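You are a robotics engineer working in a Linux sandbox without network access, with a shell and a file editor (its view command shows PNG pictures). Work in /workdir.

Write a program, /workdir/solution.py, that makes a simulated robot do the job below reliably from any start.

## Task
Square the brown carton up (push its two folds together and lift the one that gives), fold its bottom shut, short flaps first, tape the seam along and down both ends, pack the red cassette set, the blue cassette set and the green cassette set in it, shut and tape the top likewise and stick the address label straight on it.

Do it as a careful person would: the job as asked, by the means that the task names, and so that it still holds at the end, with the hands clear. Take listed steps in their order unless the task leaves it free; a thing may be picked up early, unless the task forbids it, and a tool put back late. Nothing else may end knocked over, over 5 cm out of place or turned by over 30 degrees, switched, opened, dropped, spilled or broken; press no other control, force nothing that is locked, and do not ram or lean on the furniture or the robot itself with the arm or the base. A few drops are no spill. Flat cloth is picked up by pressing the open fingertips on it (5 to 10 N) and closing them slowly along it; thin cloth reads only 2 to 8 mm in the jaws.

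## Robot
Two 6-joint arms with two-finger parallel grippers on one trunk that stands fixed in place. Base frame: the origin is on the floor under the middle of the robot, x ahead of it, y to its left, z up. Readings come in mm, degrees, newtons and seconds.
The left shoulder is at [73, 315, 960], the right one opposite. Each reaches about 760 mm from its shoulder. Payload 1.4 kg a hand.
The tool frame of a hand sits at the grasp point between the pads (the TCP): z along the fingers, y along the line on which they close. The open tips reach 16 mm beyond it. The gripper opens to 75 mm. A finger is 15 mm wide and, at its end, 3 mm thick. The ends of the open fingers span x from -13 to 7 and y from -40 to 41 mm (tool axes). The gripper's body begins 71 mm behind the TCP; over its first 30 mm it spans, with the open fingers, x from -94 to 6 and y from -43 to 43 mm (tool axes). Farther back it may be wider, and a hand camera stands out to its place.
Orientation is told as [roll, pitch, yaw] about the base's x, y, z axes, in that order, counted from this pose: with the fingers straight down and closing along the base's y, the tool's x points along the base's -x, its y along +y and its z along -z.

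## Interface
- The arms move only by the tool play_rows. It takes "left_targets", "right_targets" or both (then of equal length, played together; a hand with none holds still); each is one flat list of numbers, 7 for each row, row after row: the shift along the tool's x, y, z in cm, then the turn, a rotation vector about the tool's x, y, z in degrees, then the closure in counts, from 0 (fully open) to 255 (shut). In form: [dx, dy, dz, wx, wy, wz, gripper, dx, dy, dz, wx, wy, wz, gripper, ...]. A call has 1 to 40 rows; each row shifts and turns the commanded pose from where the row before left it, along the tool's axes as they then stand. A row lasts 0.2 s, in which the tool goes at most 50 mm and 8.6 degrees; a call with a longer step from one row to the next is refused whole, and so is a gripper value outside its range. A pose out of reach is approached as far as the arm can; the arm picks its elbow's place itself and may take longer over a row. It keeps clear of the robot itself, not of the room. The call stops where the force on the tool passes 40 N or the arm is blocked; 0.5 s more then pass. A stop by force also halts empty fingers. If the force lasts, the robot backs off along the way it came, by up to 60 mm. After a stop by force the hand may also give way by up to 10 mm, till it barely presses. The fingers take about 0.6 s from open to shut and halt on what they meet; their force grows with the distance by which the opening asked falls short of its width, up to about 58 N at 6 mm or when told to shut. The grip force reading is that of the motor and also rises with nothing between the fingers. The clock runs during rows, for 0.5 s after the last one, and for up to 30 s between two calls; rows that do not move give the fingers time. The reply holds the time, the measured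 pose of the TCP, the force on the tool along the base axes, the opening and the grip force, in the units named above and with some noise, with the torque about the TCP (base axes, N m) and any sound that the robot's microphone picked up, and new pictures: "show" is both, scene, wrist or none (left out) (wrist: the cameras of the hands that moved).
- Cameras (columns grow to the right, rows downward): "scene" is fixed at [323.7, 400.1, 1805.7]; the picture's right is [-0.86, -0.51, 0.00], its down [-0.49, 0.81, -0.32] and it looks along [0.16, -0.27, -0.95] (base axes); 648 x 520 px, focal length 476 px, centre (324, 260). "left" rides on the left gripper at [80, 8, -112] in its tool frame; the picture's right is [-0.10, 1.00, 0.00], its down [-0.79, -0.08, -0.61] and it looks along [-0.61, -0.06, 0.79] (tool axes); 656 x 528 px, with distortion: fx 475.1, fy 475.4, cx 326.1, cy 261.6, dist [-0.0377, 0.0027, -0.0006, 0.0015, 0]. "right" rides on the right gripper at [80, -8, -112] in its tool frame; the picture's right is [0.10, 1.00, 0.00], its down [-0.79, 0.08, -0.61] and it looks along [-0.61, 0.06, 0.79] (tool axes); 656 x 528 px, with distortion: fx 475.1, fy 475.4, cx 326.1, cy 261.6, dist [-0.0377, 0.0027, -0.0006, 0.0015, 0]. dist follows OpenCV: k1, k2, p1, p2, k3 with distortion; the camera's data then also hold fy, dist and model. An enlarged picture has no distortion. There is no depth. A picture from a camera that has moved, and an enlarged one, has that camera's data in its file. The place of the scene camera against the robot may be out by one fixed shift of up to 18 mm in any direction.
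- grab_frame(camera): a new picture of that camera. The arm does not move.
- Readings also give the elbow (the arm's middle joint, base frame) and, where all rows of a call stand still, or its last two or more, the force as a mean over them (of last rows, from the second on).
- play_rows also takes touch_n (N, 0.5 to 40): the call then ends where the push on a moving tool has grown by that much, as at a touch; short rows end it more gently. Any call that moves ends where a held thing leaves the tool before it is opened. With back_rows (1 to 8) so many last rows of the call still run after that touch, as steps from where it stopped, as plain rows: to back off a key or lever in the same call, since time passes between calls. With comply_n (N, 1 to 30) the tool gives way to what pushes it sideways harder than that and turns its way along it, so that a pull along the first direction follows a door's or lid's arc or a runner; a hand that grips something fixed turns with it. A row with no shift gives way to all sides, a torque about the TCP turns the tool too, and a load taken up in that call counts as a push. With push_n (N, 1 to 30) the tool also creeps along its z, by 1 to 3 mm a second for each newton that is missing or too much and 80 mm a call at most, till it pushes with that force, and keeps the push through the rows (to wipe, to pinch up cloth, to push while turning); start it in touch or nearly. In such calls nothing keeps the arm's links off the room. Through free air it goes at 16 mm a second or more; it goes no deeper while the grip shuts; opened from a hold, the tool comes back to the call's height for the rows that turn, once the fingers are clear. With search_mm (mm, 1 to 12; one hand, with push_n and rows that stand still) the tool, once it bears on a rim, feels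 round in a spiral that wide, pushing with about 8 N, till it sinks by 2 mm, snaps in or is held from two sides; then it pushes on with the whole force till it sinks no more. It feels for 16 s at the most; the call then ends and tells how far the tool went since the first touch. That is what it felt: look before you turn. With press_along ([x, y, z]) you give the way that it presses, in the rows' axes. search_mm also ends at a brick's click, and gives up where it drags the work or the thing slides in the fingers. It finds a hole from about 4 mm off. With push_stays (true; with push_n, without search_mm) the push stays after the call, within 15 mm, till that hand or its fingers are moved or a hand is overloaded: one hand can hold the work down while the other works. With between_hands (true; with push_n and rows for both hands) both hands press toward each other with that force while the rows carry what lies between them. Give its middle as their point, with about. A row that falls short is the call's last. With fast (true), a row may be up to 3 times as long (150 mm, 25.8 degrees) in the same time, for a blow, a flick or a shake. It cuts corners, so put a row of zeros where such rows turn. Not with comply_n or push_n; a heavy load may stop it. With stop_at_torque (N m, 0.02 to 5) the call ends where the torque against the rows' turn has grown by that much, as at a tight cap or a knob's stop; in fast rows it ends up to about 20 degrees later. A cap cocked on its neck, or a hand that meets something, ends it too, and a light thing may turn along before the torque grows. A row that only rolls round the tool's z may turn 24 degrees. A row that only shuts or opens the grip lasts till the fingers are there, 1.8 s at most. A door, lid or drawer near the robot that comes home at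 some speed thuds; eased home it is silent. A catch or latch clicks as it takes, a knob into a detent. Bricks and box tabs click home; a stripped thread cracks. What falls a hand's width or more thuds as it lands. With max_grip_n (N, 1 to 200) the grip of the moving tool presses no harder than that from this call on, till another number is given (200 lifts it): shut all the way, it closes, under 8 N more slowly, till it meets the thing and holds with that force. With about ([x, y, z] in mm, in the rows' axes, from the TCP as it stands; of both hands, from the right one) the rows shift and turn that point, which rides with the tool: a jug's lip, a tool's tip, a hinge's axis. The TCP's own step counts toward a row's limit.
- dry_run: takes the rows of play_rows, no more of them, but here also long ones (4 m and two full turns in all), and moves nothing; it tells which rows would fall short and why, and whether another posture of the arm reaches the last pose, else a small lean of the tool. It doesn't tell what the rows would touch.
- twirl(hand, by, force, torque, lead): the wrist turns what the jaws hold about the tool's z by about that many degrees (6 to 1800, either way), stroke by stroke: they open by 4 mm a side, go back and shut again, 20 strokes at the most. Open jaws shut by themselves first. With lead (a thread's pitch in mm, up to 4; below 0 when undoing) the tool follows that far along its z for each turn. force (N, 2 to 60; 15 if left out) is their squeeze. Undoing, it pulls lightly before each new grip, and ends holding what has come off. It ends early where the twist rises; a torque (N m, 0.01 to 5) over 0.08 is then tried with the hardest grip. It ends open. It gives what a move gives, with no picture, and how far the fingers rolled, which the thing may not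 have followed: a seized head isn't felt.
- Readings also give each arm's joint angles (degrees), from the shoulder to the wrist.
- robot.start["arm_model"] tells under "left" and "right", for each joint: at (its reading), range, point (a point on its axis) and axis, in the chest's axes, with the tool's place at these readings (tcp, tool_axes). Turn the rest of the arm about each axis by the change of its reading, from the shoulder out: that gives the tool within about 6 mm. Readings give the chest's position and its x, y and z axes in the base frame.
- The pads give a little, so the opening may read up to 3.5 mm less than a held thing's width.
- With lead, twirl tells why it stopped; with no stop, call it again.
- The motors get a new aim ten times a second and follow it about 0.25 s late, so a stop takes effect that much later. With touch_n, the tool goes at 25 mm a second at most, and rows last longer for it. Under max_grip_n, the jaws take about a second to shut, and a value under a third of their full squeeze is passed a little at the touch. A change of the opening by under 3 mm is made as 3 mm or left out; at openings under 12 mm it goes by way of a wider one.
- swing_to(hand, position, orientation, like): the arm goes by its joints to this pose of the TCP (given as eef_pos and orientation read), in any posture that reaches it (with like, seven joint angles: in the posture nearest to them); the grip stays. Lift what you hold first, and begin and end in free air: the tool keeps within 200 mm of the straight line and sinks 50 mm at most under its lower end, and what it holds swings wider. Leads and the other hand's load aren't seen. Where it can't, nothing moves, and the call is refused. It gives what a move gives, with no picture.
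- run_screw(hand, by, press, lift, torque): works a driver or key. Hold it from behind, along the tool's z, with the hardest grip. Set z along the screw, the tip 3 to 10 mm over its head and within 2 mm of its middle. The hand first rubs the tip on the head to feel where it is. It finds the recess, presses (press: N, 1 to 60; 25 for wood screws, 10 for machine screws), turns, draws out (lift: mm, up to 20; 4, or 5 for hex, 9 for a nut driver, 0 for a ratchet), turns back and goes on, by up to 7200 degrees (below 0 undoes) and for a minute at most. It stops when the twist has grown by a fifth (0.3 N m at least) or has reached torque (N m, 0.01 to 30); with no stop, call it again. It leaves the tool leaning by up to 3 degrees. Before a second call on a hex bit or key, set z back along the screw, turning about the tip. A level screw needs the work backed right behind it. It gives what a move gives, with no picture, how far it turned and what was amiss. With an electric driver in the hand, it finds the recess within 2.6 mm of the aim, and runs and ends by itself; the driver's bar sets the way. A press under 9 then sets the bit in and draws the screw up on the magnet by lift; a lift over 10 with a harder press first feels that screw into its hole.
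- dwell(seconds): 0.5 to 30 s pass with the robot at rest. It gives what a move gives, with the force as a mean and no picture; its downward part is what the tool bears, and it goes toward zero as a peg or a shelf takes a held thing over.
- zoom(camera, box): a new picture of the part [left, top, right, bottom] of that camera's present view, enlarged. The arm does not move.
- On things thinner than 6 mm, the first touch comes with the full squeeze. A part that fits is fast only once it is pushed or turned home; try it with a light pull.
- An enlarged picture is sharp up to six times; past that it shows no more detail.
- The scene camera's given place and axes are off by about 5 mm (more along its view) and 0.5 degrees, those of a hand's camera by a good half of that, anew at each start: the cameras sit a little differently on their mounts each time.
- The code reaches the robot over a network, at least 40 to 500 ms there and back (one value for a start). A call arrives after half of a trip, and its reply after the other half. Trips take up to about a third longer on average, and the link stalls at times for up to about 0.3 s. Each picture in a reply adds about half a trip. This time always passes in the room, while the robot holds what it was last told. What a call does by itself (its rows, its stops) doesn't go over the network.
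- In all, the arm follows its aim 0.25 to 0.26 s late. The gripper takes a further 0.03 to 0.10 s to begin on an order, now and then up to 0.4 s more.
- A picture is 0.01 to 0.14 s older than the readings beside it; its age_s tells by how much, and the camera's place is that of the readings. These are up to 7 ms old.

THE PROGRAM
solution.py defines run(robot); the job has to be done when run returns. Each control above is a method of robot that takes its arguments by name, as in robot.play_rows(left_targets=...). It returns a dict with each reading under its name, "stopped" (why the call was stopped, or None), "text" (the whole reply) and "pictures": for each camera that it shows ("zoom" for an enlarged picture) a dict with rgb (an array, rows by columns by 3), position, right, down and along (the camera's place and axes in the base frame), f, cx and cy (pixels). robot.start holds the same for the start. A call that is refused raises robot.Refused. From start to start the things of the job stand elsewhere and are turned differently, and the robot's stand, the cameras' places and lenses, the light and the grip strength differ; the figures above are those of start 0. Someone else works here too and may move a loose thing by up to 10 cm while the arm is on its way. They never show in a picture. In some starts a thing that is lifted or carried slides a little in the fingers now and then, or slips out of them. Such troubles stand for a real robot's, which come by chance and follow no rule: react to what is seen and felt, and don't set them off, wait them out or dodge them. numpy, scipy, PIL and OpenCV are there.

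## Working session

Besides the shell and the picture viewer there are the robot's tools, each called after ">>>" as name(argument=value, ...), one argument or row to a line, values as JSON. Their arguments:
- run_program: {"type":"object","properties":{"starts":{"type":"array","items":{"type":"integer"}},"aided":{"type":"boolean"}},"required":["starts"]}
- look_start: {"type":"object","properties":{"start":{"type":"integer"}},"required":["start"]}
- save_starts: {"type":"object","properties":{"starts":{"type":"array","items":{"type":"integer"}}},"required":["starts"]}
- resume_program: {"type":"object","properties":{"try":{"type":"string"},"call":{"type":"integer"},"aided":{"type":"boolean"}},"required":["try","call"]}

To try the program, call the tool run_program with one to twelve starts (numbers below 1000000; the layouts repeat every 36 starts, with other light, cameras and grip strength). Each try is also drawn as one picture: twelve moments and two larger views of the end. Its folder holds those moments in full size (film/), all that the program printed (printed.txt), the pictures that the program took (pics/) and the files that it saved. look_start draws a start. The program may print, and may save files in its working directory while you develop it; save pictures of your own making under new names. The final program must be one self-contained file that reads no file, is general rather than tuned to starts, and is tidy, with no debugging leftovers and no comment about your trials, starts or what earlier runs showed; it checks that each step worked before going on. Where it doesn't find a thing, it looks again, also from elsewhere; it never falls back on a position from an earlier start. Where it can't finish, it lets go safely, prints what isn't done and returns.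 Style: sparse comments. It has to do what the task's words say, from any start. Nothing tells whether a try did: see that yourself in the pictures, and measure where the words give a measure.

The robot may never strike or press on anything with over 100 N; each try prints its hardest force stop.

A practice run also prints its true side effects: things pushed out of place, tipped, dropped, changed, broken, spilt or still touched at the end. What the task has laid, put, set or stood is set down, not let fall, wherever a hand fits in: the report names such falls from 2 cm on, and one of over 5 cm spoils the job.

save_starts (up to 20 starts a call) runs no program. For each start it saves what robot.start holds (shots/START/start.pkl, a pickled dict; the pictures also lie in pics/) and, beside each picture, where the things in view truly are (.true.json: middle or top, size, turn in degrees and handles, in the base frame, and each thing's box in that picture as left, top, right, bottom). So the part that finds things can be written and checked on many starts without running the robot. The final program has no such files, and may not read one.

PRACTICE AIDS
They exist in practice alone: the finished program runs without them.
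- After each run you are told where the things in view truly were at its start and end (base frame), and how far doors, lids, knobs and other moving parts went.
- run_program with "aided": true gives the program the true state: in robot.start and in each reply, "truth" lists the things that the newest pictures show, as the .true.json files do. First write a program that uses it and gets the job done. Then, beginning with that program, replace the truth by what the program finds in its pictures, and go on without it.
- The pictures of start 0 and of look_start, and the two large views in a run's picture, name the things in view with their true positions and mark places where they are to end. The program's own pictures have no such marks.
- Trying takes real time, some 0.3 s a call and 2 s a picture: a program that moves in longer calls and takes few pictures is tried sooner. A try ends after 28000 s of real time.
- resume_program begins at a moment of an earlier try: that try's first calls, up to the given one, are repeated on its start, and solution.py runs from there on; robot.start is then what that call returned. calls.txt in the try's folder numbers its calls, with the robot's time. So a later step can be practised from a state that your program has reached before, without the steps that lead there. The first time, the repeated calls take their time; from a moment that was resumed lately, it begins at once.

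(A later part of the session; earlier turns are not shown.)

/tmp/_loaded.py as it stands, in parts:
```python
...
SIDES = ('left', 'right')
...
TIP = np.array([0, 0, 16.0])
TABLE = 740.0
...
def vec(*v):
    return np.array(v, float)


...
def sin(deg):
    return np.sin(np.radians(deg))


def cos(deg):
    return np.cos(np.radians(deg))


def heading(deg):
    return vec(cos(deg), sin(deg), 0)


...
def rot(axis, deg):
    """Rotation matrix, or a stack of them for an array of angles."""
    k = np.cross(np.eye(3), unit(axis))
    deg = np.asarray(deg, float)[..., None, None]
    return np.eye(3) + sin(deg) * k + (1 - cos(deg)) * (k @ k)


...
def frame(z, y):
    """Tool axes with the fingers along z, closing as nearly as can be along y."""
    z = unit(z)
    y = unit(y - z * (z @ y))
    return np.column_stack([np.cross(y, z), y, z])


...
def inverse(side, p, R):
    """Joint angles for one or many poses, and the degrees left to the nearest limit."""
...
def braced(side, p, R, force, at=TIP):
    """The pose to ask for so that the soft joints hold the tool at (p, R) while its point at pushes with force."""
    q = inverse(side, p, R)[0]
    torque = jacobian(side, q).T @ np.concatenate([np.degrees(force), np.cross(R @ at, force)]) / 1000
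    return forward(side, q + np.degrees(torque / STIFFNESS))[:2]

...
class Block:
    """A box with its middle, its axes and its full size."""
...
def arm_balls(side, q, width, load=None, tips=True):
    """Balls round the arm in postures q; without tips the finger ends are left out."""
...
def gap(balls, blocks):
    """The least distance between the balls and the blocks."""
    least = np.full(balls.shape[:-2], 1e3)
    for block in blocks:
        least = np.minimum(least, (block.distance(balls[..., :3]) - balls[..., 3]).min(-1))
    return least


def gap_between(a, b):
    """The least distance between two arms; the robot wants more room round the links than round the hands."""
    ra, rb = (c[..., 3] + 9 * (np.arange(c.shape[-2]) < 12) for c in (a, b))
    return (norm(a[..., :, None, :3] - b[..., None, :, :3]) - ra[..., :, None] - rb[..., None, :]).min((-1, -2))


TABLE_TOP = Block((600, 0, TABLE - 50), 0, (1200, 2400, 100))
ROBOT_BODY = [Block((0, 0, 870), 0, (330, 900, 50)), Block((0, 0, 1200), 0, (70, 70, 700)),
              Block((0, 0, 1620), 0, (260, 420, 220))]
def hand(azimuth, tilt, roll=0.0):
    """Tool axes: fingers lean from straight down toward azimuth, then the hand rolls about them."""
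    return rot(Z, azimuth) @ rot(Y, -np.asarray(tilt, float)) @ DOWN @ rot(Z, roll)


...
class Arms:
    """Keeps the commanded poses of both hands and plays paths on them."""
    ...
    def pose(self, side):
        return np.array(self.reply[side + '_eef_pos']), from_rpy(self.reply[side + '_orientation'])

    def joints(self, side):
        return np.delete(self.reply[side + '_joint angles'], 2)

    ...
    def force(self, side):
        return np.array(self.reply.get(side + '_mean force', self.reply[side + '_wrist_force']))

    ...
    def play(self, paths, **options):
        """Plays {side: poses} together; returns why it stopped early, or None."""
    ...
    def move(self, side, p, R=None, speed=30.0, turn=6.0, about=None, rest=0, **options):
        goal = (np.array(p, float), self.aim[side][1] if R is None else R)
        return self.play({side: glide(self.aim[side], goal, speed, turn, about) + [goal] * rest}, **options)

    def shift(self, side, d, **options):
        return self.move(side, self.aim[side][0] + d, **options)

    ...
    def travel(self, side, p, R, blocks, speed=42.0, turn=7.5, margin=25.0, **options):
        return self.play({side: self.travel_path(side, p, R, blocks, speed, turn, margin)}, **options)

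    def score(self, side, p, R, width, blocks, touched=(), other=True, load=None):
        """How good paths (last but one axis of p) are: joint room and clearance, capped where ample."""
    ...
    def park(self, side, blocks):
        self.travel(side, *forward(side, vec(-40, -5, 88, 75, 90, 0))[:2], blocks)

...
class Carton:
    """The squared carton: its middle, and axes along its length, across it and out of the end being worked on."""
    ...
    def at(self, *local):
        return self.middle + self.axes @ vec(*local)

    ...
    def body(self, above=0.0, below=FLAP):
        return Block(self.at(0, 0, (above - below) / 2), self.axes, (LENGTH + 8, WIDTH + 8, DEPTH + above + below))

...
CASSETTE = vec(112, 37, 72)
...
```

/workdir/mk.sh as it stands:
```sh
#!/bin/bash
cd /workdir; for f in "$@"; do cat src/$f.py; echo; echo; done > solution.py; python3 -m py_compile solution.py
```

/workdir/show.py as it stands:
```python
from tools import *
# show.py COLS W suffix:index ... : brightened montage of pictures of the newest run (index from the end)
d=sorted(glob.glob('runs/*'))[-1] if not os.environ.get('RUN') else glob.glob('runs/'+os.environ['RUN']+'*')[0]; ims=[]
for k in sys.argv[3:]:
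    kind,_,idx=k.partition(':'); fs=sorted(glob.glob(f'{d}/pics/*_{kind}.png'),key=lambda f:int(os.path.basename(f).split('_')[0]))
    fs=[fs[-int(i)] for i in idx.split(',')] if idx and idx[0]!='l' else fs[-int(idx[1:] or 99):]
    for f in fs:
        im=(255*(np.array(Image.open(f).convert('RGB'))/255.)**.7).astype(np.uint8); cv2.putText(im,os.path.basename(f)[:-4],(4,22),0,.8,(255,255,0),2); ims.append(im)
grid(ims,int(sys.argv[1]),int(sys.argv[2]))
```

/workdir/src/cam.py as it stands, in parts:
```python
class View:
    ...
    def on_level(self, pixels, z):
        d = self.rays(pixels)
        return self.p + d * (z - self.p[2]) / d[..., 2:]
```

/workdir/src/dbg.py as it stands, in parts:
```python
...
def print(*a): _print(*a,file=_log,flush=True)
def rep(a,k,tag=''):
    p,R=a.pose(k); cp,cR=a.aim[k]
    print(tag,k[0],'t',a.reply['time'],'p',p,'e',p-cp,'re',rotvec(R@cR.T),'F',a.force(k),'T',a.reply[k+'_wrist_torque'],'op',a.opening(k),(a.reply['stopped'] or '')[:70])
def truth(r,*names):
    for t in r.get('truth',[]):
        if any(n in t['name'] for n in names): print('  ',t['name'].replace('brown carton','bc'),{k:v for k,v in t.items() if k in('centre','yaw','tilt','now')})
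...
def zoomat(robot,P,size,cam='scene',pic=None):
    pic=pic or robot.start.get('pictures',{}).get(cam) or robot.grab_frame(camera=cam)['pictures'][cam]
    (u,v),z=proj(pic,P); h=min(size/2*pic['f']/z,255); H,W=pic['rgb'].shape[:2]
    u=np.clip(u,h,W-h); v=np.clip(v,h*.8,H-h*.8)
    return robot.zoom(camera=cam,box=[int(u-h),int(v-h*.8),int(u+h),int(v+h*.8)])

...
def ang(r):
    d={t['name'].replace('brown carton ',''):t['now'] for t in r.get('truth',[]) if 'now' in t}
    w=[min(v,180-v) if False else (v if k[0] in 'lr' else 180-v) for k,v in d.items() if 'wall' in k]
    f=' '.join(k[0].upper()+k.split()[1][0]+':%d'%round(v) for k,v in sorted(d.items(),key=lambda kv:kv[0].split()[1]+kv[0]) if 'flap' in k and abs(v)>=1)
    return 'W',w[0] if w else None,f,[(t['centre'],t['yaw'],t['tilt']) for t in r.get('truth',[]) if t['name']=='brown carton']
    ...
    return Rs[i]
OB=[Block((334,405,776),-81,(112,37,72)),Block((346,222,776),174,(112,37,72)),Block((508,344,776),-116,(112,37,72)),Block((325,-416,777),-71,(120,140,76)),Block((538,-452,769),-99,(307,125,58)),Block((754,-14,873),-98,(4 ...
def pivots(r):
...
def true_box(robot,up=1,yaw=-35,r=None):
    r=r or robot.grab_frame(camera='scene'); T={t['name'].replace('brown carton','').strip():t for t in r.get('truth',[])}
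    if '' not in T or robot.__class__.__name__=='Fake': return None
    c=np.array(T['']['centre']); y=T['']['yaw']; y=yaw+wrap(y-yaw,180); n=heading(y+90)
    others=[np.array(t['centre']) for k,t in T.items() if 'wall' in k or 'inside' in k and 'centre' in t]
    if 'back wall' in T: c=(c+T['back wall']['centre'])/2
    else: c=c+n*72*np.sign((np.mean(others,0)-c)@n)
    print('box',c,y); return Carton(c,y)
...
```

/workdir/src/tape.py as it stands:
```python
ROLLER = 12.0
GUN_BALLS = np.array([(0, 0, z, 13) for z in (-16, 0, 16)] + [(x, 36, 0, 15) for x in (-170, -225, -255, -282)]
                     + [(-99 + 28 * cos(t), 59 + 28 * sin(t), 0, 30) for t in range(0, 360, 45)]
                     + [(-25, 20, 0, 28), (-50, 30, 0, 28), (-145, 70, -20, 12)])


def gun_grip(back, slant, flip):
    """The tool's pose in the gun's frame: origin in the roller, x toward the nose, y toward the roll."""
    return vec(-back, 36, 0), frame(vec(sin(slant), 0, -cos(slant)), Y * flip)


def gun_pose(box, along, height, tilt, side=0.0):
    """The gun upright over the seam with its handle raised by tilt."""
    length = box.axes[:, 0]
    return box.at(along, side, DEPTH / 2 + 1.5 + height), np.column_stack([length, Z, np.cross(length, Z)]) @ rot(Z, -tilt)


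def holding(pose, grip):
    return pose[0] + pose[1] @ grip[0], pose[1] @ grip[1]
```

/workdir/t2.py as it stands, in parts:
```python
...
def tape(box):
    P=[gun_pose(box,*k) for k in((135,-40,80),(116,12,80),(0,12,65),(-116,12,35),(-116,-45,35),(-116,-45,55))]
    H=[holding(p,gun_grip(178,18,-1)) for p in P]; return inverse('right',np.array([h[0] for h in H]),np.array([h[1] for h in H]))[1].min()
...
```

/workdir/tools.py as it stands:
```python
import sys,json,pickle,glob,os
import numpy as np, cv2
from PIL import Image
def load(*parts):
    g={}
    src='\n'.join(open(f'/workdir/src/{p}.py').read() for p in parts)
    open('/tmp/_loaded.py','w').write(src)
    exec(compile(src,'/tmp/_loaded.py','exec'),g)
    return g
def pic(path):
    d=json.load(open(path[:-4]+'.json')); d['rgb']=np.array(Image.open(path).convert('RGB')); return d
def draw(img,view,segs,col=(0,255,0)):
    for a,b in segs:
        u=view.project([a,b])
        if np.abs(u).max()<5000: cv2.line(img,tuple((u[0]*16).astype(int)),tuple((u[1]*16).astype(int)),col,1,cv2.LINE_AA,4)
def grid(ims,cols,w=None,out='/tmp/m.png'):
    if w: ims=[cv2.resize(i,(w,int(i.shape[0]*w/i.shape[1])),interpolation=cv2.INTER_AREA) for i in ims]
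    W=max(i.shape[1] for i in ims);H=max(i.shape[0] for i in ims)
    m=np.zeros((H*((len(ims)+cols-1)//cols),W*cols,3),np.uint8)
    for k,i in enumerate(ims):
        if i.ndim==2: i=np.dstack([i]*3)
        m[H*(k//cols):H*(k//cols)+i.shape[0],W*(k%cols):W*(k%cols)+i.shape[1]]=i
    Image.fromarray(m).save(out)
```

View /tmp/m.png

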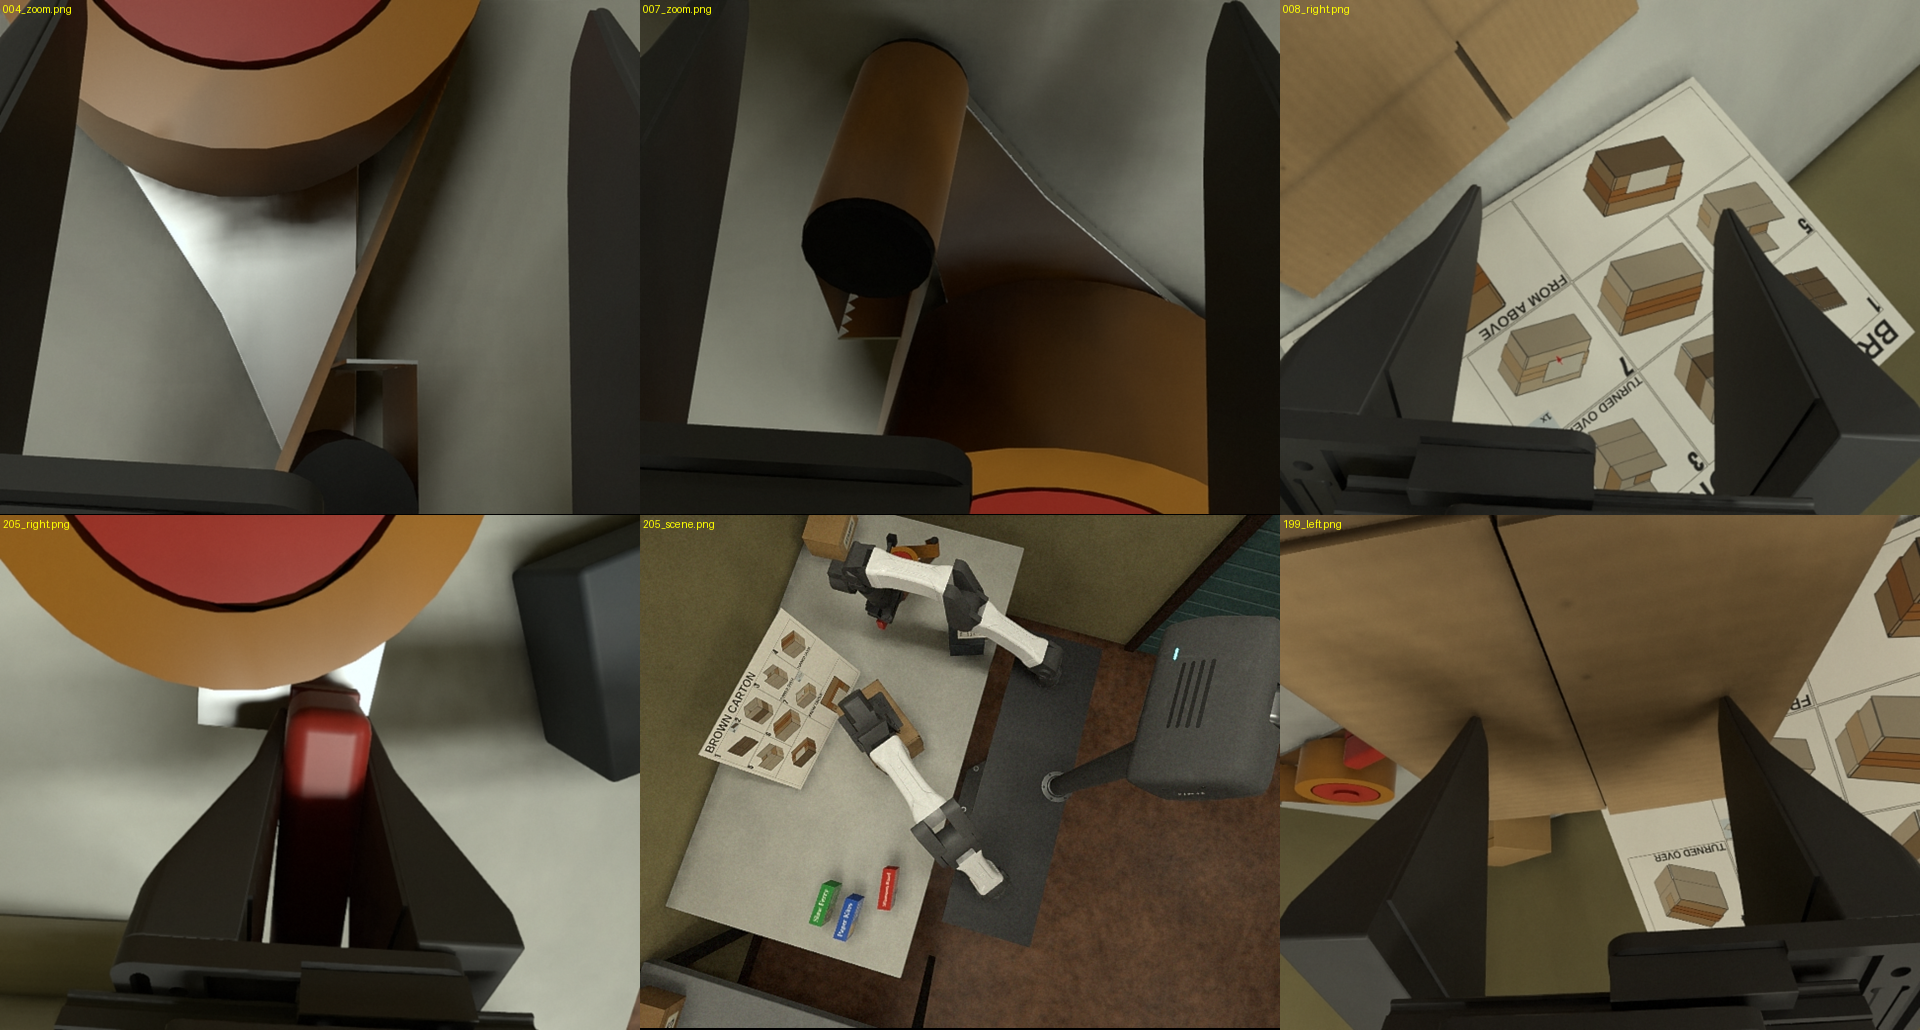

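```bash
cd /workdir; cat > src/x6.py <<'E'
def gun_now(a,g):
    p,R=a.pose('right'); G=R@g[1].T; return p-G@g[0],G
def gst(a,box,g,tag=''):
    p,G=gun_now(a,g); L=box.axes.T@G
    t=[t for t in a.reply.get('truth',[]) if 'tape' in t['name']]
    print(tag,'roller',(p-box.middle)@box.axes-vec(0,0,49.5),'tilt',round(float(np.degrees(np.arctan2(-L[2,0],L[0,0])))),'axis',L[:,2].round(2).tolist(),'F',a.force('right')@box.axes,'L',a.force('left')@box.axes,a.reply['stopped'] or '')
    print('    ',*ang(a.reply),[{k:v for k,v in x.items() if k not in('box','size','foot_top_z')} for x in t])
    s=[l for l in a.reply['text'].split('\n') if 'sound' in l.lower() or 'hear' in l.lower()]
    if s: print('    ',s)
def run(robot):
    a=Arms(robot); B=[OB[0],Block((419,514,776),90,CASSETTE),Block((496,496,776),90,CASSETTE)]+[OB[3],OB[5]]+[TABLE_TOP]
    box=true_box(robot) or Carton((478,-28,859),-37)
    length, across = box.axes[:, 0], box.axes[:, 1]
    g=gun_grip(178,18,-1)
    HL=frame(length*sin(35)-Z*cos(35),across)
    if robot.__class__.__name__=='Fake':
        a.travel('left',box.at(-20,0,52)-HL@TIP,HL,B)
        gun=(vec(538,-452,919)+rot(Z,-99)@vec(142,-51,0),rot(Z,-99)); a.travel('right',*holding(gun,g),B); a.reply['right_opening']=22
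    a.closure['left']=0; a.closure['right']=255
    a.aim['left']=braced('left',box.at(-20,0,50)-HL@TIP,HL,-Z*10)
    a.aim['left']=a.pose('left')
    a.load['right']=np.column_stack([(GUN_BALLS[:,:3]-g[0])@g[1],GUN_BALLS[:,3]])
    hp=lambda *k: holding(gun_pose(box,*k),g)
    a.travel('right',*hp(140,40,80),B+[box.body()],show='both'); gst(a,box,g,'above')
    a.move('right',*hp(140,-40,80),speed=15,rest=2,show='both'); gst(a,box,g,'beside')
    robot.grab_frame(camera='left')
    for al in(125,118,112,106):
        a.move('right',*hp(al,-40,80),speed=5,rest=1,show='scene'); gst(a,box,g,al)
    print(a.reply['text'])
    zoomat(robot,box.at(100,0,30),350)
    robot.grab_frame(camera='left'); robot.grab_frame(camera='right')
E
./mk.sh kin space motion box steps shut tape dbg x6 && PARK=1 python3 fake.py 13; cat log.txt | cut -c1-200 | head -30; grep -n "play_rows" runs/045_start13/calls.txt | tail -2
```

```text
163:163 307.4 s play_rows
164:164 310.2 s play_rowsTraceback (most recent call last):
  File "/workdir/fake.py", line 38, in <module>
    g['run'](Fake(sys.argv[1]))
    ~~~~~~~~^^^^^^^^^^^^^^^^^^^
  File "solution.py", line 907, in run
    a.travel('right',*hp(140,40,80),B+[box.body()],show='both'); gst(a,box,g,'above')
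    ~~~~~~~~^^^^^^^^^^^^^^^^^^^^^^^^^^^^^^^^^^^^^^^^^^^^^^^^^^^
  File "solution.py", line 354, in travel
    return self.play({side: self.travel_path(side, p, R, blocks, speed, turn, margin)}, **options)
                            ~~~~~~~~~~~~~~~~^^^^^^^^^^^^^^^^^^^^^^^^^^^^^^^^^^^^^^^^^
  File "solution.py", line 342, in travel_path
    raise Trouble(f'the {side} arm cannot get to its place')
Trouble: the right arm cannot get to its place
```

```bash
cd /workdir; cat ex.py; cat > t3.py <<'E'
from ex import *
exec(open('/workdir/src/tape.py').read())
box=Carton((478,-28,859),-37); g=gun_grip(178,18,-1)
length, across = box.axes[:, 0], box.axes[:, 1]
HL=frame(length*sin(35)-Z*cos(35),across)
lb=arm_balls('left',inverse('left',box.at(-20,0,52)-HL@TIP,HL)[0],75)
load=np.column_stack([(GUN_BALLS[:,:3]-g[0])@g[1],GUN_BALLS[:,3]])
leaf=Block((754,-14,873),-98,(420,193,265))
for k in((140,40,80),(140,-40,80),(116,-40,80),(116,12,80),(90,12,70),(60,12,65),(0,12,65),(-116,12,35),(-116,-45,35),(-116,-45,55)):
    p,R=holding(gun_pose(box,*k),g); q,room=inverse('right',p,R); b=arm_balls('right',q,22,load)
    print(k,p.round(),q.round(),'room',int(room),'leaf',int(gap(b,[leaf])),'body',int(gap(b[4:],ROBOT_BODY)),'left',int(gap_between(b,lb)),'box',int(gap(b,[box.body()])))
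E
python3 t3.py; python3 - <<'E'
import json
t=json.load(open('/workdir/shots/13/pics/000_scene.true.json'))
import glob
for f in glob.glob('/workdir/shots/13/pics/*.true.json'):
  t=json.load(open(f))
  for x in (t if isinstance(t,list) else t.get('things',t)):
    if 'leaf' in x['name']: print(x)
E
```

```text
from tools import *
G=load('kin','space','motion','box','steps','shut'); globals().update({k:v for k,v in G.items() if not k.startswith('__')})
np.set_printoptions(precision=1,suppress=True,linewidth=200)
NAMES=['U']*4+['F']*4+['Fw']+['W1','W2','W3']+['H%d'%i for i in range(12)]+['H2','M1','M2','M3']+['st']*4+['cam']+['f%d'%(i%10) for i in range(20)]
def explain(side,ps,Rs,w,blocks,step=3):
    q,room=inverse(side,ps,Rs); b=arm_balls(side,q,w)
    D=np.array([B.distance(b[...,:3])-b[...,3] for B in blocks])
    for i in list(range(0,len(ps)-1,step))+[len(ps)-1]:
        k,j=np.unravel_index(D[:,i].argmin(),D[:,i].shape); print(side[0],i,q[i].round().astype(int).tolist(),int(room[i]),'gap',int(D[k,i,j]),k,NAMES[j])
    return b
def apart(a,b):
    ra,rb=(c[...,3]+9*(np.arange(c.shape[-2])<12) for c in(a,b)); d=norm(a[:,None,:3]-b[None,:,:3])-ra[:,None]-rb; i,j=np.unravel_index(d.argmin(),d.shape); return int(d.min()),NAMES[i],NAMES[j]
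(140, 40, 80) [ 593. -115. 1130.] [ 10.  23.  69.  20.  53. -25.] room 29 leaf -3 body 233 left 110 box 41
(140, -40, 80) [ 593. -115. 1050.] [ 10.  23.  89.   1.  53. -25.] room 50 leaf -37 body 252 left 89 box 23
(116, -40, 80) [ 574. -101. 1050.] [ 13.  19.  94.  -1.  55. -23.] room 53 leaf -16 body 242 left 67 box -1
(116, 12, 80) [ 574. -101. 1102.] [ 13.  19.  83.  11.  55. -23.] room 45 leaf -11 body 227 left 82 box 5
(90, 12, 70) [ 528.  -66. 1100.] [ 21.   9.  97.   3.  66. -29.] room 63 leaf 27 body 209 left 22 box 0
(60, 12, 65) [ 492.  -38. 1097.] [ 28.   3. 105.  -1.  74. -31.] room 69 leaf 61 body 205 left -19 box 0
(0, 12, 65) [ 444.   -2. 1097.] [ 38.  -1. 110.  -2.  83. -28.] room 64 leaf 113 body 192 left -42 box 0
(-116, 12, 35) [ 285.  117. 1052.] [ 77.   7. 120. -24. 129. -48.] room 49 leaf 255 body 42 left -30 box 5
(-116, -45, 35) [285. 117. 995.] [ 77.  14. 127. -37. 129. -48.] room 48 leaf 255 body 42 left -33 box -6
(-116, -45, 55) [ 327.   86. 1030.] [ 66.   2. 125. -21. 112. -30.] room 50 leaf 229 body 91 left -36 box -18
```

```bash
cd /workdir; grep -rh leaflet shots/*/pics/*.true.json | head -2 | cut -c1-100; python3 - <<'E'
from tools import *
import json
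for s in range(0,36,5):
  for f in glob.glob(f'/workdir/shots/{s}/pics/*scene.true.json'):
    t=json.load(open(f)); t=t if isinstance(t,list) else t.get('things',t)
    print(s,[x for x in t if 'leaf' in x['name']])
E
cat tools.py; python3 crop.py 2>&1 | tail -1; cat crop.py
```

```text
{"time_s": 0.0, "things": [{"name": "brown carton", "centre": [326.0, 65.0, 742.0], "size": [200.0, 
{"time_s": 0.0, "things": [{"name": "brown carton", "centre": [326.0, 65.0, 742.0], "size": [200.0, 
0 []
5 []
10 []
15 []
20 []
25 []
30 []
35 []
import sys,json,pickle,glob,os
import numpy as np, cv2
from PIL import Image
def load(*parts):
    g={}
    src='\n'.join(open(f'/workdir/src/{p}.py').read() for p in parts)
    open('/tmp/_loaded.py','w').write(src)
    exec(compile(src,'/tmp/_loaded.py','exec'),g)
    return g
def pic(path):
    d=json.load(open(path[:-4]+'.json')); d['rgb']=np.array(Image.open(path).convert('RGB')); return d
def draw(img,view,segs,col=(0,255,0)):
    for a,b in segs:
        u=view.project([a,b])
        if np.abs(u).max()<5000: cv2.line(img,tuple((u[0]*16).astype(int)),tuple((u[1]*16).astype(int)),col,1,cv2.LINE_AA,4)
def grid(ims,cols,w=None,out='/tmp/m.png'):
    if w: ims=[cv2.resize(i,(w,int(i.shape[0]*w/i.shape[1])),interpolation=cv2.INTER_AREA) for i in ims]
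    W=max(i.shape[1] for i in ims);H=max(i.shape[0] for i in ims)
    m=np.zeros((H*((len(ims)+cols-1)//cols),W*cols,3),np.uint8)
    for k,i in enumerate(ims):
        if i.ndim==2: i=np.dstack([i]*3)
        m[H*(k//cols):H*(k//cols)+i.shape[0],W*(k%cols):W*(k%cols)+i.shape[1]]=i
    Image.fromarray(m).save(out)
IndexError: list index out of range
import sys
from tools import *
# crop.py COLS WIDTH x y z size files : crops pictures round a 3-D point
G=load('kin','cam'); cols,w=int(sys.argv[1]),int(sys.argv[2]); P=np.array(sys.argv[3:6],float); S=float(sys.argv[6]); ims=[]
for f in sys.argv[7:]:
    V=G['View'](pic(f)); c=V.project(P); h=S/2*V.K[0,0]/((P-V.p)@V.R[:,2]); k=w/2/h
    im=cv2.warpAffine(V.rgb,np.array([[k,0,w/2-k*c[0]],[0,k,w*.4-k*c[1]]]),(w,int(w*.8)),flags=cv2.INTER_CUBIC); im=(255*(im/255.)**0.75).astype(np.uint8)
    cv2.putText(im,os.path.basename(f)[:-4],(2,12),0,.4,(255,255,0)); ims.append(im)
grid(ims,cols)
```

```bash
cd /workdir; python3 - <<'E'
from tools import *
import json
t=json.load(open('/workdir/shots/13/pics/000_scene.true.json')); print({k:v for k,v in t.items() if k!='things'})
G=load('kin','cam'); V=G['View'](pic('runs/045_start13/pics/205_scene.png'))
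for u in((60,240),(141,93),(220,155),(163,275)):
    u=np.array(u)*648/640
    print(u.round(),[V.on_level(u,z).round() for z in(740,1005)])
E
```

```text
{'time_s': 0.0}
[ 61. 243.] [array([1031.,  188.,  740.]), array([ 832.,  183., 1005.])]
[143.  94.] [array([ 958., -349.,  740.]), array([ 776., -226., 1005.])]
[223. 157.] [array([ 638., -216.,  740.]), array([ 532., -124., 1005.])]
[165. 278.] [array([685., 202., 740.]), array([ 568.,  195., 1005.])]
```

```bash
cd /workdir; cat >> src/space.py <<'E'


def easel(foot, yaw):
    """The leaning leaflet and its stand; foot is the middle of its lower edge, which runs along yaw."""
    back = np.cross(heading(yaw), Z)
    back *= np.sign(back[0])
    axes = frame(Z * cos(27) + back * sin(27), back)
    return Block(vec(*foot[:2], TABLE) + axes @ vec(0, 60, 140), axes, (425, 125, 325))
E
sed -i 's/Block((754,-14,873),-98,(420,193,265))\]/easel((658,-1),-98)]/' src/dbg.py
./mk.sh kin space motion box steps shut tape dbg x6 && PARK=1 python3 fake.py 13; cat log.txt | cut -c1-200 | head -30
```

```text
above roller [140.  -0.  40.] tilt 80 axis [0.0, -1.0, 0.0] F [-0.5  0.2  0.4] L [ 0.7 -0.1 -0.2] 
     0 9 []
beside roller [140.  -0. -40.] tilt 80 axis [-0.0, -1.0, 0.0] F [-0.5  0.2  0.4] L [ 0.7 -0.1 -0.2] 
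     0 9 []
125 roller [125.  -0. -40.] tilt 80 axis [-0.0, -1.0, 0.0] F [-0.5  0.2  0.4] L [ 0.7 -0.1 -0.2] 
     0 9 []
118 roller [118.  -0. -40.] tilt 80 axis [-0.0, -1.0, 0.0] F [-0.5  0.2  0.4] L [ 0.7 -0.1 -0.2] 
     0 9 []
112 roller [112.  -0. -40.] tilt 80 axis [-0.0, -1.0, 0.0] F [-0.5  0.2  0.4] L [ 0.7 -0.1 -0.2] 
     0 9 []
106 roller [106.  -0. -40.] tilt 80 axis [-0.0, -1.0, 0.0] F [-0.5  0.2  0.4] L [ 0.7 -0.1 -0.2] 
     0 9 []
time: 0.0
left_eef_pos: [281.6, 178.3, 1020.4]
left_orientation: [-0.4, 0.0, -0.3]
left_wrist_force: [0.5, -0.5, -0.2]
left_wrist_torque: [0.01, 0.01, 0.0]
left_opening: 74.9
left_grasp_force: 0.1
left_joint angles: [24.4, 4.8, 0.0, 90.4, 84.7, 89.7, 24.2]
left_elbow: [97.9, 282.9, 1223.0]
right_eef_pos: [271.9, -27.1, 971.2]
right_orientation: [0.5, 0.0, 0.3]
right_wrist_force: [-0.3, 0.5, 0.4]
right_wrist_torque: [-0.01, 0.0, 0.01]
right_opening: 74.9
right_grasp_force: 0.1
right_joint angles: [46.7, 22.4, 0.0, 79.7, 77.6, 89.7, 46.4]
right_elbow: [143.1, -212.1, 1204.0]
chest position: [-0.0, -0.0, 960.0]
```

```bash
cd /workdir; python3 - <<'E'
s=open('src/x6.py').read()
s=s.replace("""    a.aim['left']=braced('left',box.at(-20,0,50)-HL@TIP,HL,-Z*10)
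    a.aim['left']=a.pose('left')
""","    a.shift('left',Z*4,speed=4)\n")
open('src/x6.py','w').write(s)
E
./mk.sh kin space motion box steps shut tape dbg x6 && PARK=1 python3 fake.py 13
```

```text
(no output)
```

>>> resume_program(
  try="045_start13",
  call=164,
  aided=true,
)

```text
start 13: the program ran to its end; ended at 323 s after 12 calls; force stops 0; side effects: post carton back bottom is still touched; post carton front bottom is still touched; post gun is still touched; picture: runs/046_start13/film.png
truly, at the start (base frame, mm): brown carton middle [487.0, 71.0, 742.0], turned -88.0 degrees; cassette set middle [334.0, 405.0, 776.0], turned -81.0 degrees; brown carton inside top [444.0, 70.0, 813.0], turned -88.0 degrees; cassette set middle [346.0, 212.0, 776.0], turned 174.0 degrees; cassette set middle [508.0, 344.0, 776.0], turned -116.0 degrees; address label middle [305.0, -424.0, 815.0], turned -71.0 degrees; brown carton back bottom flap middle [408.0, -72.0, 751.0], turned to 0.0 degrees (shut 90.0, open 0.0); brown carton front bottom flap middle [403.0, 68.0, 742.0], turned to 0.0 degrees (shut 90.0, open 0.0); brown carton left bottom flap middle [406.0, 98.0, 748.0], turned to 0.0 degrees (shut 90.0, open 0.0); brown carton back wall middle [492.0, -68.0, 751.0], turned to 178.0 degrees (shut 90.0, open 0.0); brown carton left wall middle [485.0, 102.0, 748.0], turned to 2.0 degrees (shut 90.0, open 0.0); brown carton back top flap middle [576.0, -65.0, 751.0], turned to 0.0 degrees (shut 90.0, open 0.0); brown carton front top flap middle [570.0, 75.0, 742.0], turned to 0.0 degrees (shut 90.0, open 0.0); brown carton left top flap middle [565.0, 105.0, 748.0], turned to 0.0 degrees (shut 90.0, open 0.0); label feeder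 middle [330.0, -416.0, 777.0], turned -71.0 degrees
truly, at the end (base frame, mm): brown carton middle [435.0, -86.0, 859.0], turned -37.0 degrees; cassette set middle [334.0, 405.0, 776.0], turned -81.0 degrees; brown carton inside top [479.0, -29.0, 901.0], turned -37.0 degrees; cassette set middle [419.0, 514.0, 776.0], turned -90.0 degrees; cassette set middle [496.0, 496.0, 776.0], turned -91.0 degrees; address label middle [305.0, -424.0, 815.0], turned -71.0 degrees; brown carton back bottom flap middle [500.0, 1.0, 907.0], turned to 90.0 degrees (shut 90.0, open 0.0); brown carton left bottom flap middle [426.0, 12.0, 903.0], turned to 90.0 degrees (shut 90.0, open 0.0); brown carton front bottom flap middle [457.0, -58.0, 907.0], turned to 90.3 degrees (shut 90.0, open 0.0); red tape gun middle [584.0, -126.0, 980.0], turned -76.0 degrees; brown carton back wall middle [521.0, 29.0, 859.0], turned to 89.6 degrees (shut 90.0, open 0.0); brown carton right bottom flap middle [531.0, -69.0, 903.0], turned to 90.0 degrees (shut 90.0, open 0.0); brown carton left wall middle [397.0, 34.0, 859.0], turned to 90.4 degrees (shut 90.0, open 0.0); brown carton right wall middle [559.0, -90.0, 859.0], turned to 90.4 degrees (shut 90.0, open 0.0); brown carton left top flap middle [397.0, 34.0, 779.0], turned to 0.0 degrees (shut 90.0, open 0.0); leaflet middle [754.0, -14.0, 873.0], turned -98.0 degrees
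truly, parts that move: brown carton back bottom flap turns from 90 (shut) to 0 (open) degrees: 0 at the start, 0 to 90 on the way, 90 at the end; brown carton front bottom flap turns from 90 (shut) to 0 (open) degrees: 0 at the start, -0.3 to 90.3 on the way, 90.3 at the end; brown carton left bottom flap turns from 90 (shut) to 0 (open) degrees: 0 at the start, 0 to 90 on the way, 90 at the end; brown carton back wall turns from 90 (shut) to 0 (open) degrees: 178 at the start, 89.4 to 178 on the way, 89.6 at the end; brown carton left wall turns from 90 (shut) to 0 (open) degrees: 2 at the start, 2 to 90.6 on the way, 90.4 at the end; brown carton back top flap turns from 90 (shut) to 0 (open) degrees: 0 at the start, -1.9 to 14 on the way, -1.9 at the end; brown carton front top flap turns from 90 (shut) to 0 (open) degrees: 0 at the start, -13.3 to 5 on the way, 5 at the end; brown carton left top flap turns from 90 (shut) to 0 (open) degrees: 0 at the start, 0 to 0 on the way, 0 at the end
```

```bash
cd /workdir; cut -c1-260 runs/046_start13/log.txt; python3 show.py 3 600 zoom:1 left:1 right:1
```

```text
above roller [125.3 -22.8  14.8] tilt 83 axis [-0.01, -0.99, 0.11] F [-0.1 -0.7 -4.6] L [-5.9  1.5 24.7] 
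     W 90.4 Bb:90 Fb:90 Lb:90 Bt:-2 [] [{'name': 'red tape gun', 'centre': [602.0, -134.0, 1052.0], 'yaw': -95.0, 'tilt': 82, 'handles': [[590.0, -108.0, 1143.0]]}]
beside roller [124.4 -26.2 -63.6] tilt 83 axis [-0.01, -0.99, 0.11] F [ 1.1  1.2 -4. ] L [-5.4  1.8 24.7] 
     W 90.4 Bb:90 Fb:90 Lb:90 Bt:-2 [] [{'name': 'red tape gun', 'centre': [598.0, -134.0, 974.0], 'yaw': -96.0, 'tilt': 82, 'handles': [[586.0, -109.0, 1065.0]]}]
125 roller [115.6 -26.1 -63. ] tilt 82 axis [-0.01, -0.99, 0.1] F [ 2.4  1.5 -3.6] L [-5.6  1.4 24.1] 
     W 90.4 Bb:90 Fb:90 Lb:90 Rb:90 [] [{'name': 'red tape gun', 'centre': [590.0, -131.0, 975.0], 'yaw': -90.0, 'tilt': 82, 'handles': [[577.0, -105.0, 1065.0]]}]
118 roller [114.8 -25.7 -61.6] tilt 81 axis [-0.02, -0.99, 0.1] F [ 2.9  1.5 -4. ] L [-5.6  2.1 24.4] 
     W 90.4 Bb:90 Fb:90 Lb:90 Rb:90 [] [{'name': 'red tape gun', 'centre': [588.0, -129.0, 977.0], 'yaw': -85.0, 'tilt': 82, 'handles': [[573.0, -102.0, 1067.0]]}]
112 roller [114.3 -24.2 -60.5] tilt 80 axis [-0.02, -1.0, 0.09] F [ 3.3  1.1 -4.1] L [-6.   1.1 24.9] 
     W 90.4 Bb:90 Fb:90 Lb:90 Rb:90 [] [{'name': 'red tape gun', 'centre': [586.0, -128.0, 978.0], 'yaw': -80.0, 'tilt': 83, 'handles': [[570.0, -100.0, 1068.0]]}]
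106 roller [113.7 -24.3 -59.3] tilt 79 axis [-0.03, -1.0, 0.09] F [ 3.3  1.5 -4.7] L [-5.7  0.3 24.3] 
     W 90.4 Bb:90 Fb:90 Lb:90 Rb:90 [] [{'name': 'red tape gun', 'centre': [584.0, -126.0, 980.0], 'yaw': -76.0, 'tilt': 83, 'handles': [[566.0, -97.0, 1069.0]]}]
time: 322.7
left_eef_pos: [455.7, -9.4, 920.0]
left_orientation: [1.0, -32.5, -38.8]
left_wrist_force: [-4.4, 3.7, 24.3]
left_wrist_torque: [-0.25, 0.2, -0.15]
left_opening: 74.2
left_grasp_force: 0.0
left_joint angles: [38.3, 32.2, 0.0, 80.0, 35.2, 90.7, -0.4]
left_elbow: [186.0, 200.0, 1183.1]
right_eef_pos: [565.8, -103.6, 1030.0]
right_orientation: [-25.9, -64.3, 76.2]
right_wrist_force: [3.5, -0.8, -4.7]
right_wrist_torque: [-0.15, -0.21, 0.06]
right_opening: 21.7
right_grasp_force: 56.8
right_joint angles: [14.0, 18.9, 0.0, 94.4, 3.7, 59.1, -26.5]
right_elbow: [162.0, -274.9, 1210.0]
right joints allow a turn about the tool's z of: [140.0, -90.0]
chest position: [-0.3, 0.1, 960.0]
chest axes: [[1.0, 0.0, 0.0003], [0.0, 1.0, -0.0001], [-0.0003, 0.0001, 1.0]]
```

View /tmp/m.png

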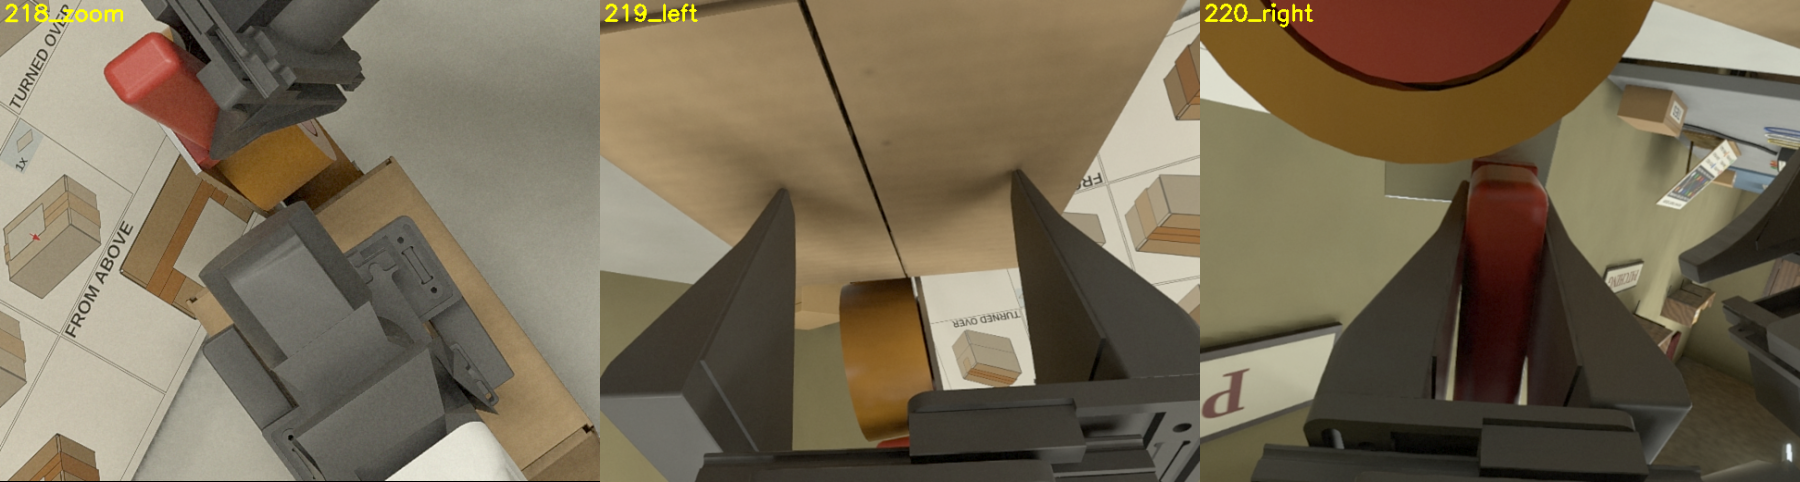

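```bash
cd /workdir; cat >> src/dbg.py <<'E'
_rec=[]
_play0=Arms.play
def _play(self,paths,**o):
    r=_play0(self,paths,**o)
    _rec.append(dict(t=self.reply['time'],aim=dict(self.aim),cmd=dict(getattr(self,'command',self.aim)),closure=dict(self.closure),load=dict(self.load),weight=dict(getattr(self,'weight',{})),moved=list(paths),stop=r,q={s:self.joints(s) for s in SIDES},pose={s:self.pose(s) for s in SIDES},F={s:self.force(s) for s in SIDES},T={s:self.reply[s+'_wrist_torque'] for s in SIDES}))
    if self.robot.__class__.__name__!='Fake': pickle.dump(_rec,open('rec.pkl','wb'))
    return r
Arms.play=_play
E
cat > src/x6.py <<'E'
def run(robot):
    a=Arms(robot); B=[OB[0],Block((419,514,776),90,CASSETTE),Block((496,496,776),90,CASSETTE)]+[OB[3],OB[5]]+[TABLE_TOP]
    box=Carton((478,-28,859),-37)
    length, across = box.axes[:, 0], box.axes[:, 1]
    g=gun_grip(178,18,-1)
    HL=frame(length*sin(35)-Z*cos(35),across)
    gun=(vec(538,-452,919)+rot(Z,-99)@vec(142,-51,0),rot(Z,-99))
    if robot.__class__.__name__=='Fake':
        a.travel('left',box.at(-20,0,52)-HL@TIP,HL,B)
        a.travel('right',*holding(gun,g),B); a.reply['right_opening']=22
    a.aim['right']=holding(gun,g); a.aim['left']=braced('left',box.at(-20,0,51)-HL@TIP,HL,-Z*10)
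    a.closure['left']=0; a.closure['right']=255
    a.shift('left',Z*100); B.append(box.body(60)); a.park('left',B)
    a.load['right']=np.column_stack([(GUN_BALLS[:,:3]-g[0])@g[1],GUN_BALLS[:,3]])
    hp=lambda *k: holding(gun_pose(box,*k),g)
    K=[(120,100,80),(60,100,65),(0,100,50),(-60,100,35),(-116,100,35),(-170,30,35),(-170,-20,25),(-170,30,55),(-116,100,55),(0,100,65),(120,100,50),(120,100,80),(130,160,80)]
    for k in K:
        a.travel('right',*hp(*k),B,show='scene' if k in K[:8:3] else 'none'); a.play({'right':[a.aim['right']]*3}); rep(a,'right'); truth(a.reply,'gun')
    for d in(Z*150,Z*0):
        a.travel('right',holding(gun,g)[0]+d,holding(gun,g)[1],B); a.play({'right':[a.aim['right']]*3}); rep(a,'right')
    rng=np.random.default_rng(1); n=0
    while n<40:
        p=vec(rng.uniform(250,600),rng.uniform(150,500),rng.uniform(950,1150)); R=hand(rng.uniform(-120,60),rng.uniform(0,95),rng.uniform(-100,100))
        if a.score('left',p[None,None],R[None,None],75,B)[0]<12: continue
        try: a.travel('left',p,R,B)
        except Trouble: continue
        a.play({'left':[a.aim['left']]*2}); n+=1
E
./mk.sh kin space motion box steps shut tape dbg x6 && PARK=1 python3 fake.py 13
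```

```text
Traceback (most recent call last):
  File "/workdir/fake.py", line 38, in <module>
    g['run'](Fake(sys.argv[1]))
    ~~~~~~~~^^^^^^^^^^^^^^^^^^^
  File "solution.py", line 917, in run
    a.travel('right',*hp(*k),B,show='scene' if k in K[:8:3] else 'none'); a.play({'right':[a.aim['right']]*3}); rep(a,'right'); truth(a.reply,'gun')
    ~~~~~~~~^^^^^^^^^^^^^^^^^^^^^^^^^^^^^^^^^^^^^^^^^^^^^^^^^^^^^^^^^^^^
  File "solution.py", line 362, in travel
    return self.play({side: self.travel_path(side, p, R, blocks, speed, turn, margin)}, **options)
                            ~~~~~~~~~~~~~~~~^^^^^^^^^^^^^^^^^^^^^^^^^^^^^^^^^^^^^^^^^
  File "solution.py", line 350, in travel_path
    raise Trouble(f'the {side} arm cannot get to its place')
Trouble: the right arm cannot get to its place
```

```bash
cd /workdir; python3 - <<'E'
s=open('src/x6.py').read()
s=s.replace("""        a.travel('right',*hp(*k),B,show='scene' if k in K[:8:3] else 'none'); a.play(""","""        try: a.travel('right',*hp(*k),B,show='scene' if k in K[:8:3] else 'none')
        except Trouble: print('no',k); continue
        a.play(""")
s=s.replace("(-170,30,35),(-170,-20,25),(-170,30,55)","(-140,90,45),(-130,90,25),(-140,90,55)")
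open('src/x6.py','w').write(s)
E
./mk.sh kin space motion box steps shut tape dbg x6 && PARK=1 python3 fake.py 13; grep no log.txt
```

```text
no (130, 160, 80)Traceback (most recent call last):
  File "/workdir/fake.py", line 38, in <module>
    g['run'](Fake(sys.argv[1]))
    ~~~~~~~~^^^^^^^^^^^^^^^^^^^
  File "solution.py", line 921, in run
    a.travel('right',holding(gun,g)[0]+d,holding(gun,g)[1],B); a.play({'right':[a.aim['right']]*3}); rep(a,'right')
    ~~~~~~~~^^^^^^^^^^^^^^^^^^^^^^^^^^^^^^^^^^^^^^^^^^^^^^^^^
  File "solution.py", line 362, in travel
    return self.play({side: self.travel_path(side, p, R, blocks, speed, turn, margin)}, **options)
                            ~~~~~~~~~~~~~~~~^^^^^^^^^^^^^^^^^^^^^^^^^^^^^^^^^^^^^^^^^
  File "solution.py", line 350, in travel_path
    raise Trouble(f'the {side} arm cannot get to its place')
Trouble: the right arm cannot get to its place
```

```bash
cd /workdir; sed -i 's/for d in(Z\*150,Z\*0):/for d in(Z*50,Z*0):/' src/x6.py; ./mk.sh kin space motion box steps shut tape dbg x6 && PARK=1 python3 fake.py 13; grep no log.txt
```

```text
no (130, 160, 80)Traceback (most recent call last):
  File "/workdir/fake.py", line 38, in <module>
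    g['run'](Fake(sys.argv[1]))
    ~~~~~~~~^^^^^^^^^^^^^^^^^^^
  File "solution.py", line 921, in run
    a.travel('right',holding(gun,g)[0]+d,holding(gun,g)[1],B); a.play({'right':[a.aim['right']]*3}); rep(a,'right')
    ~~~~~~~~^^^^^^^^^^^^^^^^^^^^^^^^^^^^^^^^^^^^^^^^^^^^^^^^^
  File "solution.py", line 362, in travel
    return self.play({side: self.travel_path(side, p, R, blocks, speed, turn, margin)}, **options)
                            ~~~~~~~~~~~~~~~~^^^^^^^^^^^^^^^^^^^^^^^^^^^^^^^^^^^^^^^^^
  File "solution.py", line 350, in travel_path
    raise Trouble(f'the {side} arm cannot get to its place')
Trouble: the right arm cannot get to its place
```

```bash
cd /workdir; sed -i 's/for d in(Z\*50,Z\*0):/for d in(Z*0,Z*-60):/' src/x6.py; ./mk.sh kin space motion box steps shut tape dbg x6 && PARK=1 python3 fake.py 13; grep no log.txt
```

```text
no (130, 160, 80)
```

>>> resume_program(
  try="045_start13",
  call=164,
  aided=true,
)

```text
start 13: the program ran to its end; ended at 531 s after 110 calls; force stops 0; side effects: post gun is still touched; picture: runs/047_start13/film.png
truly, at the start (base frame, mm): brown carton middle [487.0, 71.0, 742.0], turned -88.0 degrees; cassette set middle [334.0, 405.0, 776.0], turned -81.0 degrees; brown carton inside top [444.0, 70.0, 813.0], turned -88.0 degrees; cassette set middle [346.0, 212.0, 776.0], turned 174.0 degrees; cassette set middle [508.0, 344.0, 776.0], turned -116.0 degrees; address label middle [305.0, -424.0, 815.0], turned -71.0 degrees; brown carton back bottom flap middle [408.0, -72.0, 751.0], turned to 0.0 degrees (shut 90.0, open 0.0); brown carton front bottom flap middle [403.0, 68.0, 742.0], turned to 0.0 degrees (shut 90.0, open 0.0); brown carton left bottom flap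 middle [406.0, 98.0, 748.0], turned to 0.0 degrees (shut 90.0, open 0.0); brown carton back wall middle [492.0, -68.0, 751.0], turned to 178.0 degrees (shut 90.0, open 0.0); brown carton left wall middle [485.0, 102.0, 748.0], turned to 2.0 degrees (shut 90.0, open 0.0); brown carton back top flap middle [576.0, -65.0, 751.0], turned to 0.0 degrees (shut 90.0, open 0.0); brown carton front top flap middle [570.0, 75.0, 742.0], turned to 0.0 degrees (shut 90.0, open 0.0); brown carton left top flap middle [565.0, 105.0, 748.0], turned to 0.0 degrees (shut 90.0, open 0.0); label feeder middle [330.0, -416.0, 777.0], turned -71.0 degrees
truly, at the end (base frame, mm): cassette set middle [334.0, 405.0, 776.0], turned -81.0 degrees; brown carton inside top [467.0, -17.0, 901.0], turned -40.0 degrees; cassette set middle [419.0, 514.0, 776.0], turned -90.0 degrees; cassette set middle [496.0, 496.0, 776.0], turned -91.0 degrees; address label middle [305.0, -424.0, 815.0], turned -71.0 degrees; red tape gun middle [540.0, -448.0, 841.0], turned -99.0 degrees; label feeder middle [330.0, -416.0, 777.0], turned -71.0 degrees; brown carton left wall middle [388.0, 48.0, 859.0], turned to 90.1 degrees (shut 90.0, open 0.0); brown carton left bottom flap middle [416.0, 26.0, 905.0], turned to 87.0 degrees (shut 90.0, open 0.0); brown carton left top flap middle [388.0, 48.0, 779.0], turned to 0.0 degrees (shut 90.0, open 0.0); brown carton right wall middle [545.0, -81.0, 859.0], turned to 90.1 degrees (shut 90.0, open 0.0); brown carton back bottom flap middle [495.0, 18.0, 929.0], turned to 51.7 degrees (shut 90.0, open 0.0); brown carton back wall middle [512.0, 39.0, 859.0], turned to 89.9 degrees (shut 90.0, open 0.0); brown carton right bottom flap middle [518.0, -59.0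, 905.0], turned to 87.1 degrees (shut 90.0, open 0.0); brown carton front bottom flap middle [439.0, -50.0, 929.0], turned to 51.9 degrees (shut 90.0, open 0.0); workshop stock box middle [867.0, -650.0, 780.0], turned -87.0 degrees
truly, parts that move: brown carton back bottom flap turns from 90 (shut) to 0 (open) degrees: 0 at the start, 0 to 89.9 on the way, 51.7 at the end; brown carton front bottom flap turns from 90 (shut) to 0 (open) degrees: 0 at the start, 0 to 90.3 on the way, 51.9 at the end; brown carton left bottom flap turns from 90 (shut) to 0 (open) degrees: 0 at the start, 0 to 90 on the way, 87 at the end; brown carton back wall turns from 90 (shut) to 0 (open) degrees: 178 at the start, 89.6 to 178 on the way, 89.9 at the end; brown carton left wall turns from 90 (shut) to 0 (open) degrees: 2 at the start, 2 to 90.4 on the way, 90.1 at the end; brown carton back top flap turns from 90 (shut) to 0 (open) degrees: 0 at the start, 0 to 0 on the way, 0 at the end; brown carton front top flap turns from 90 (shut) to 0 (open) degrees: 0 at the start, 0 to 0 on the way, 0 at the end; brown carton left top flap turns from 90 (shut) to 0 (open) degrees: 0 at the start, 0 to 0 on the way, 0 at the end
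```

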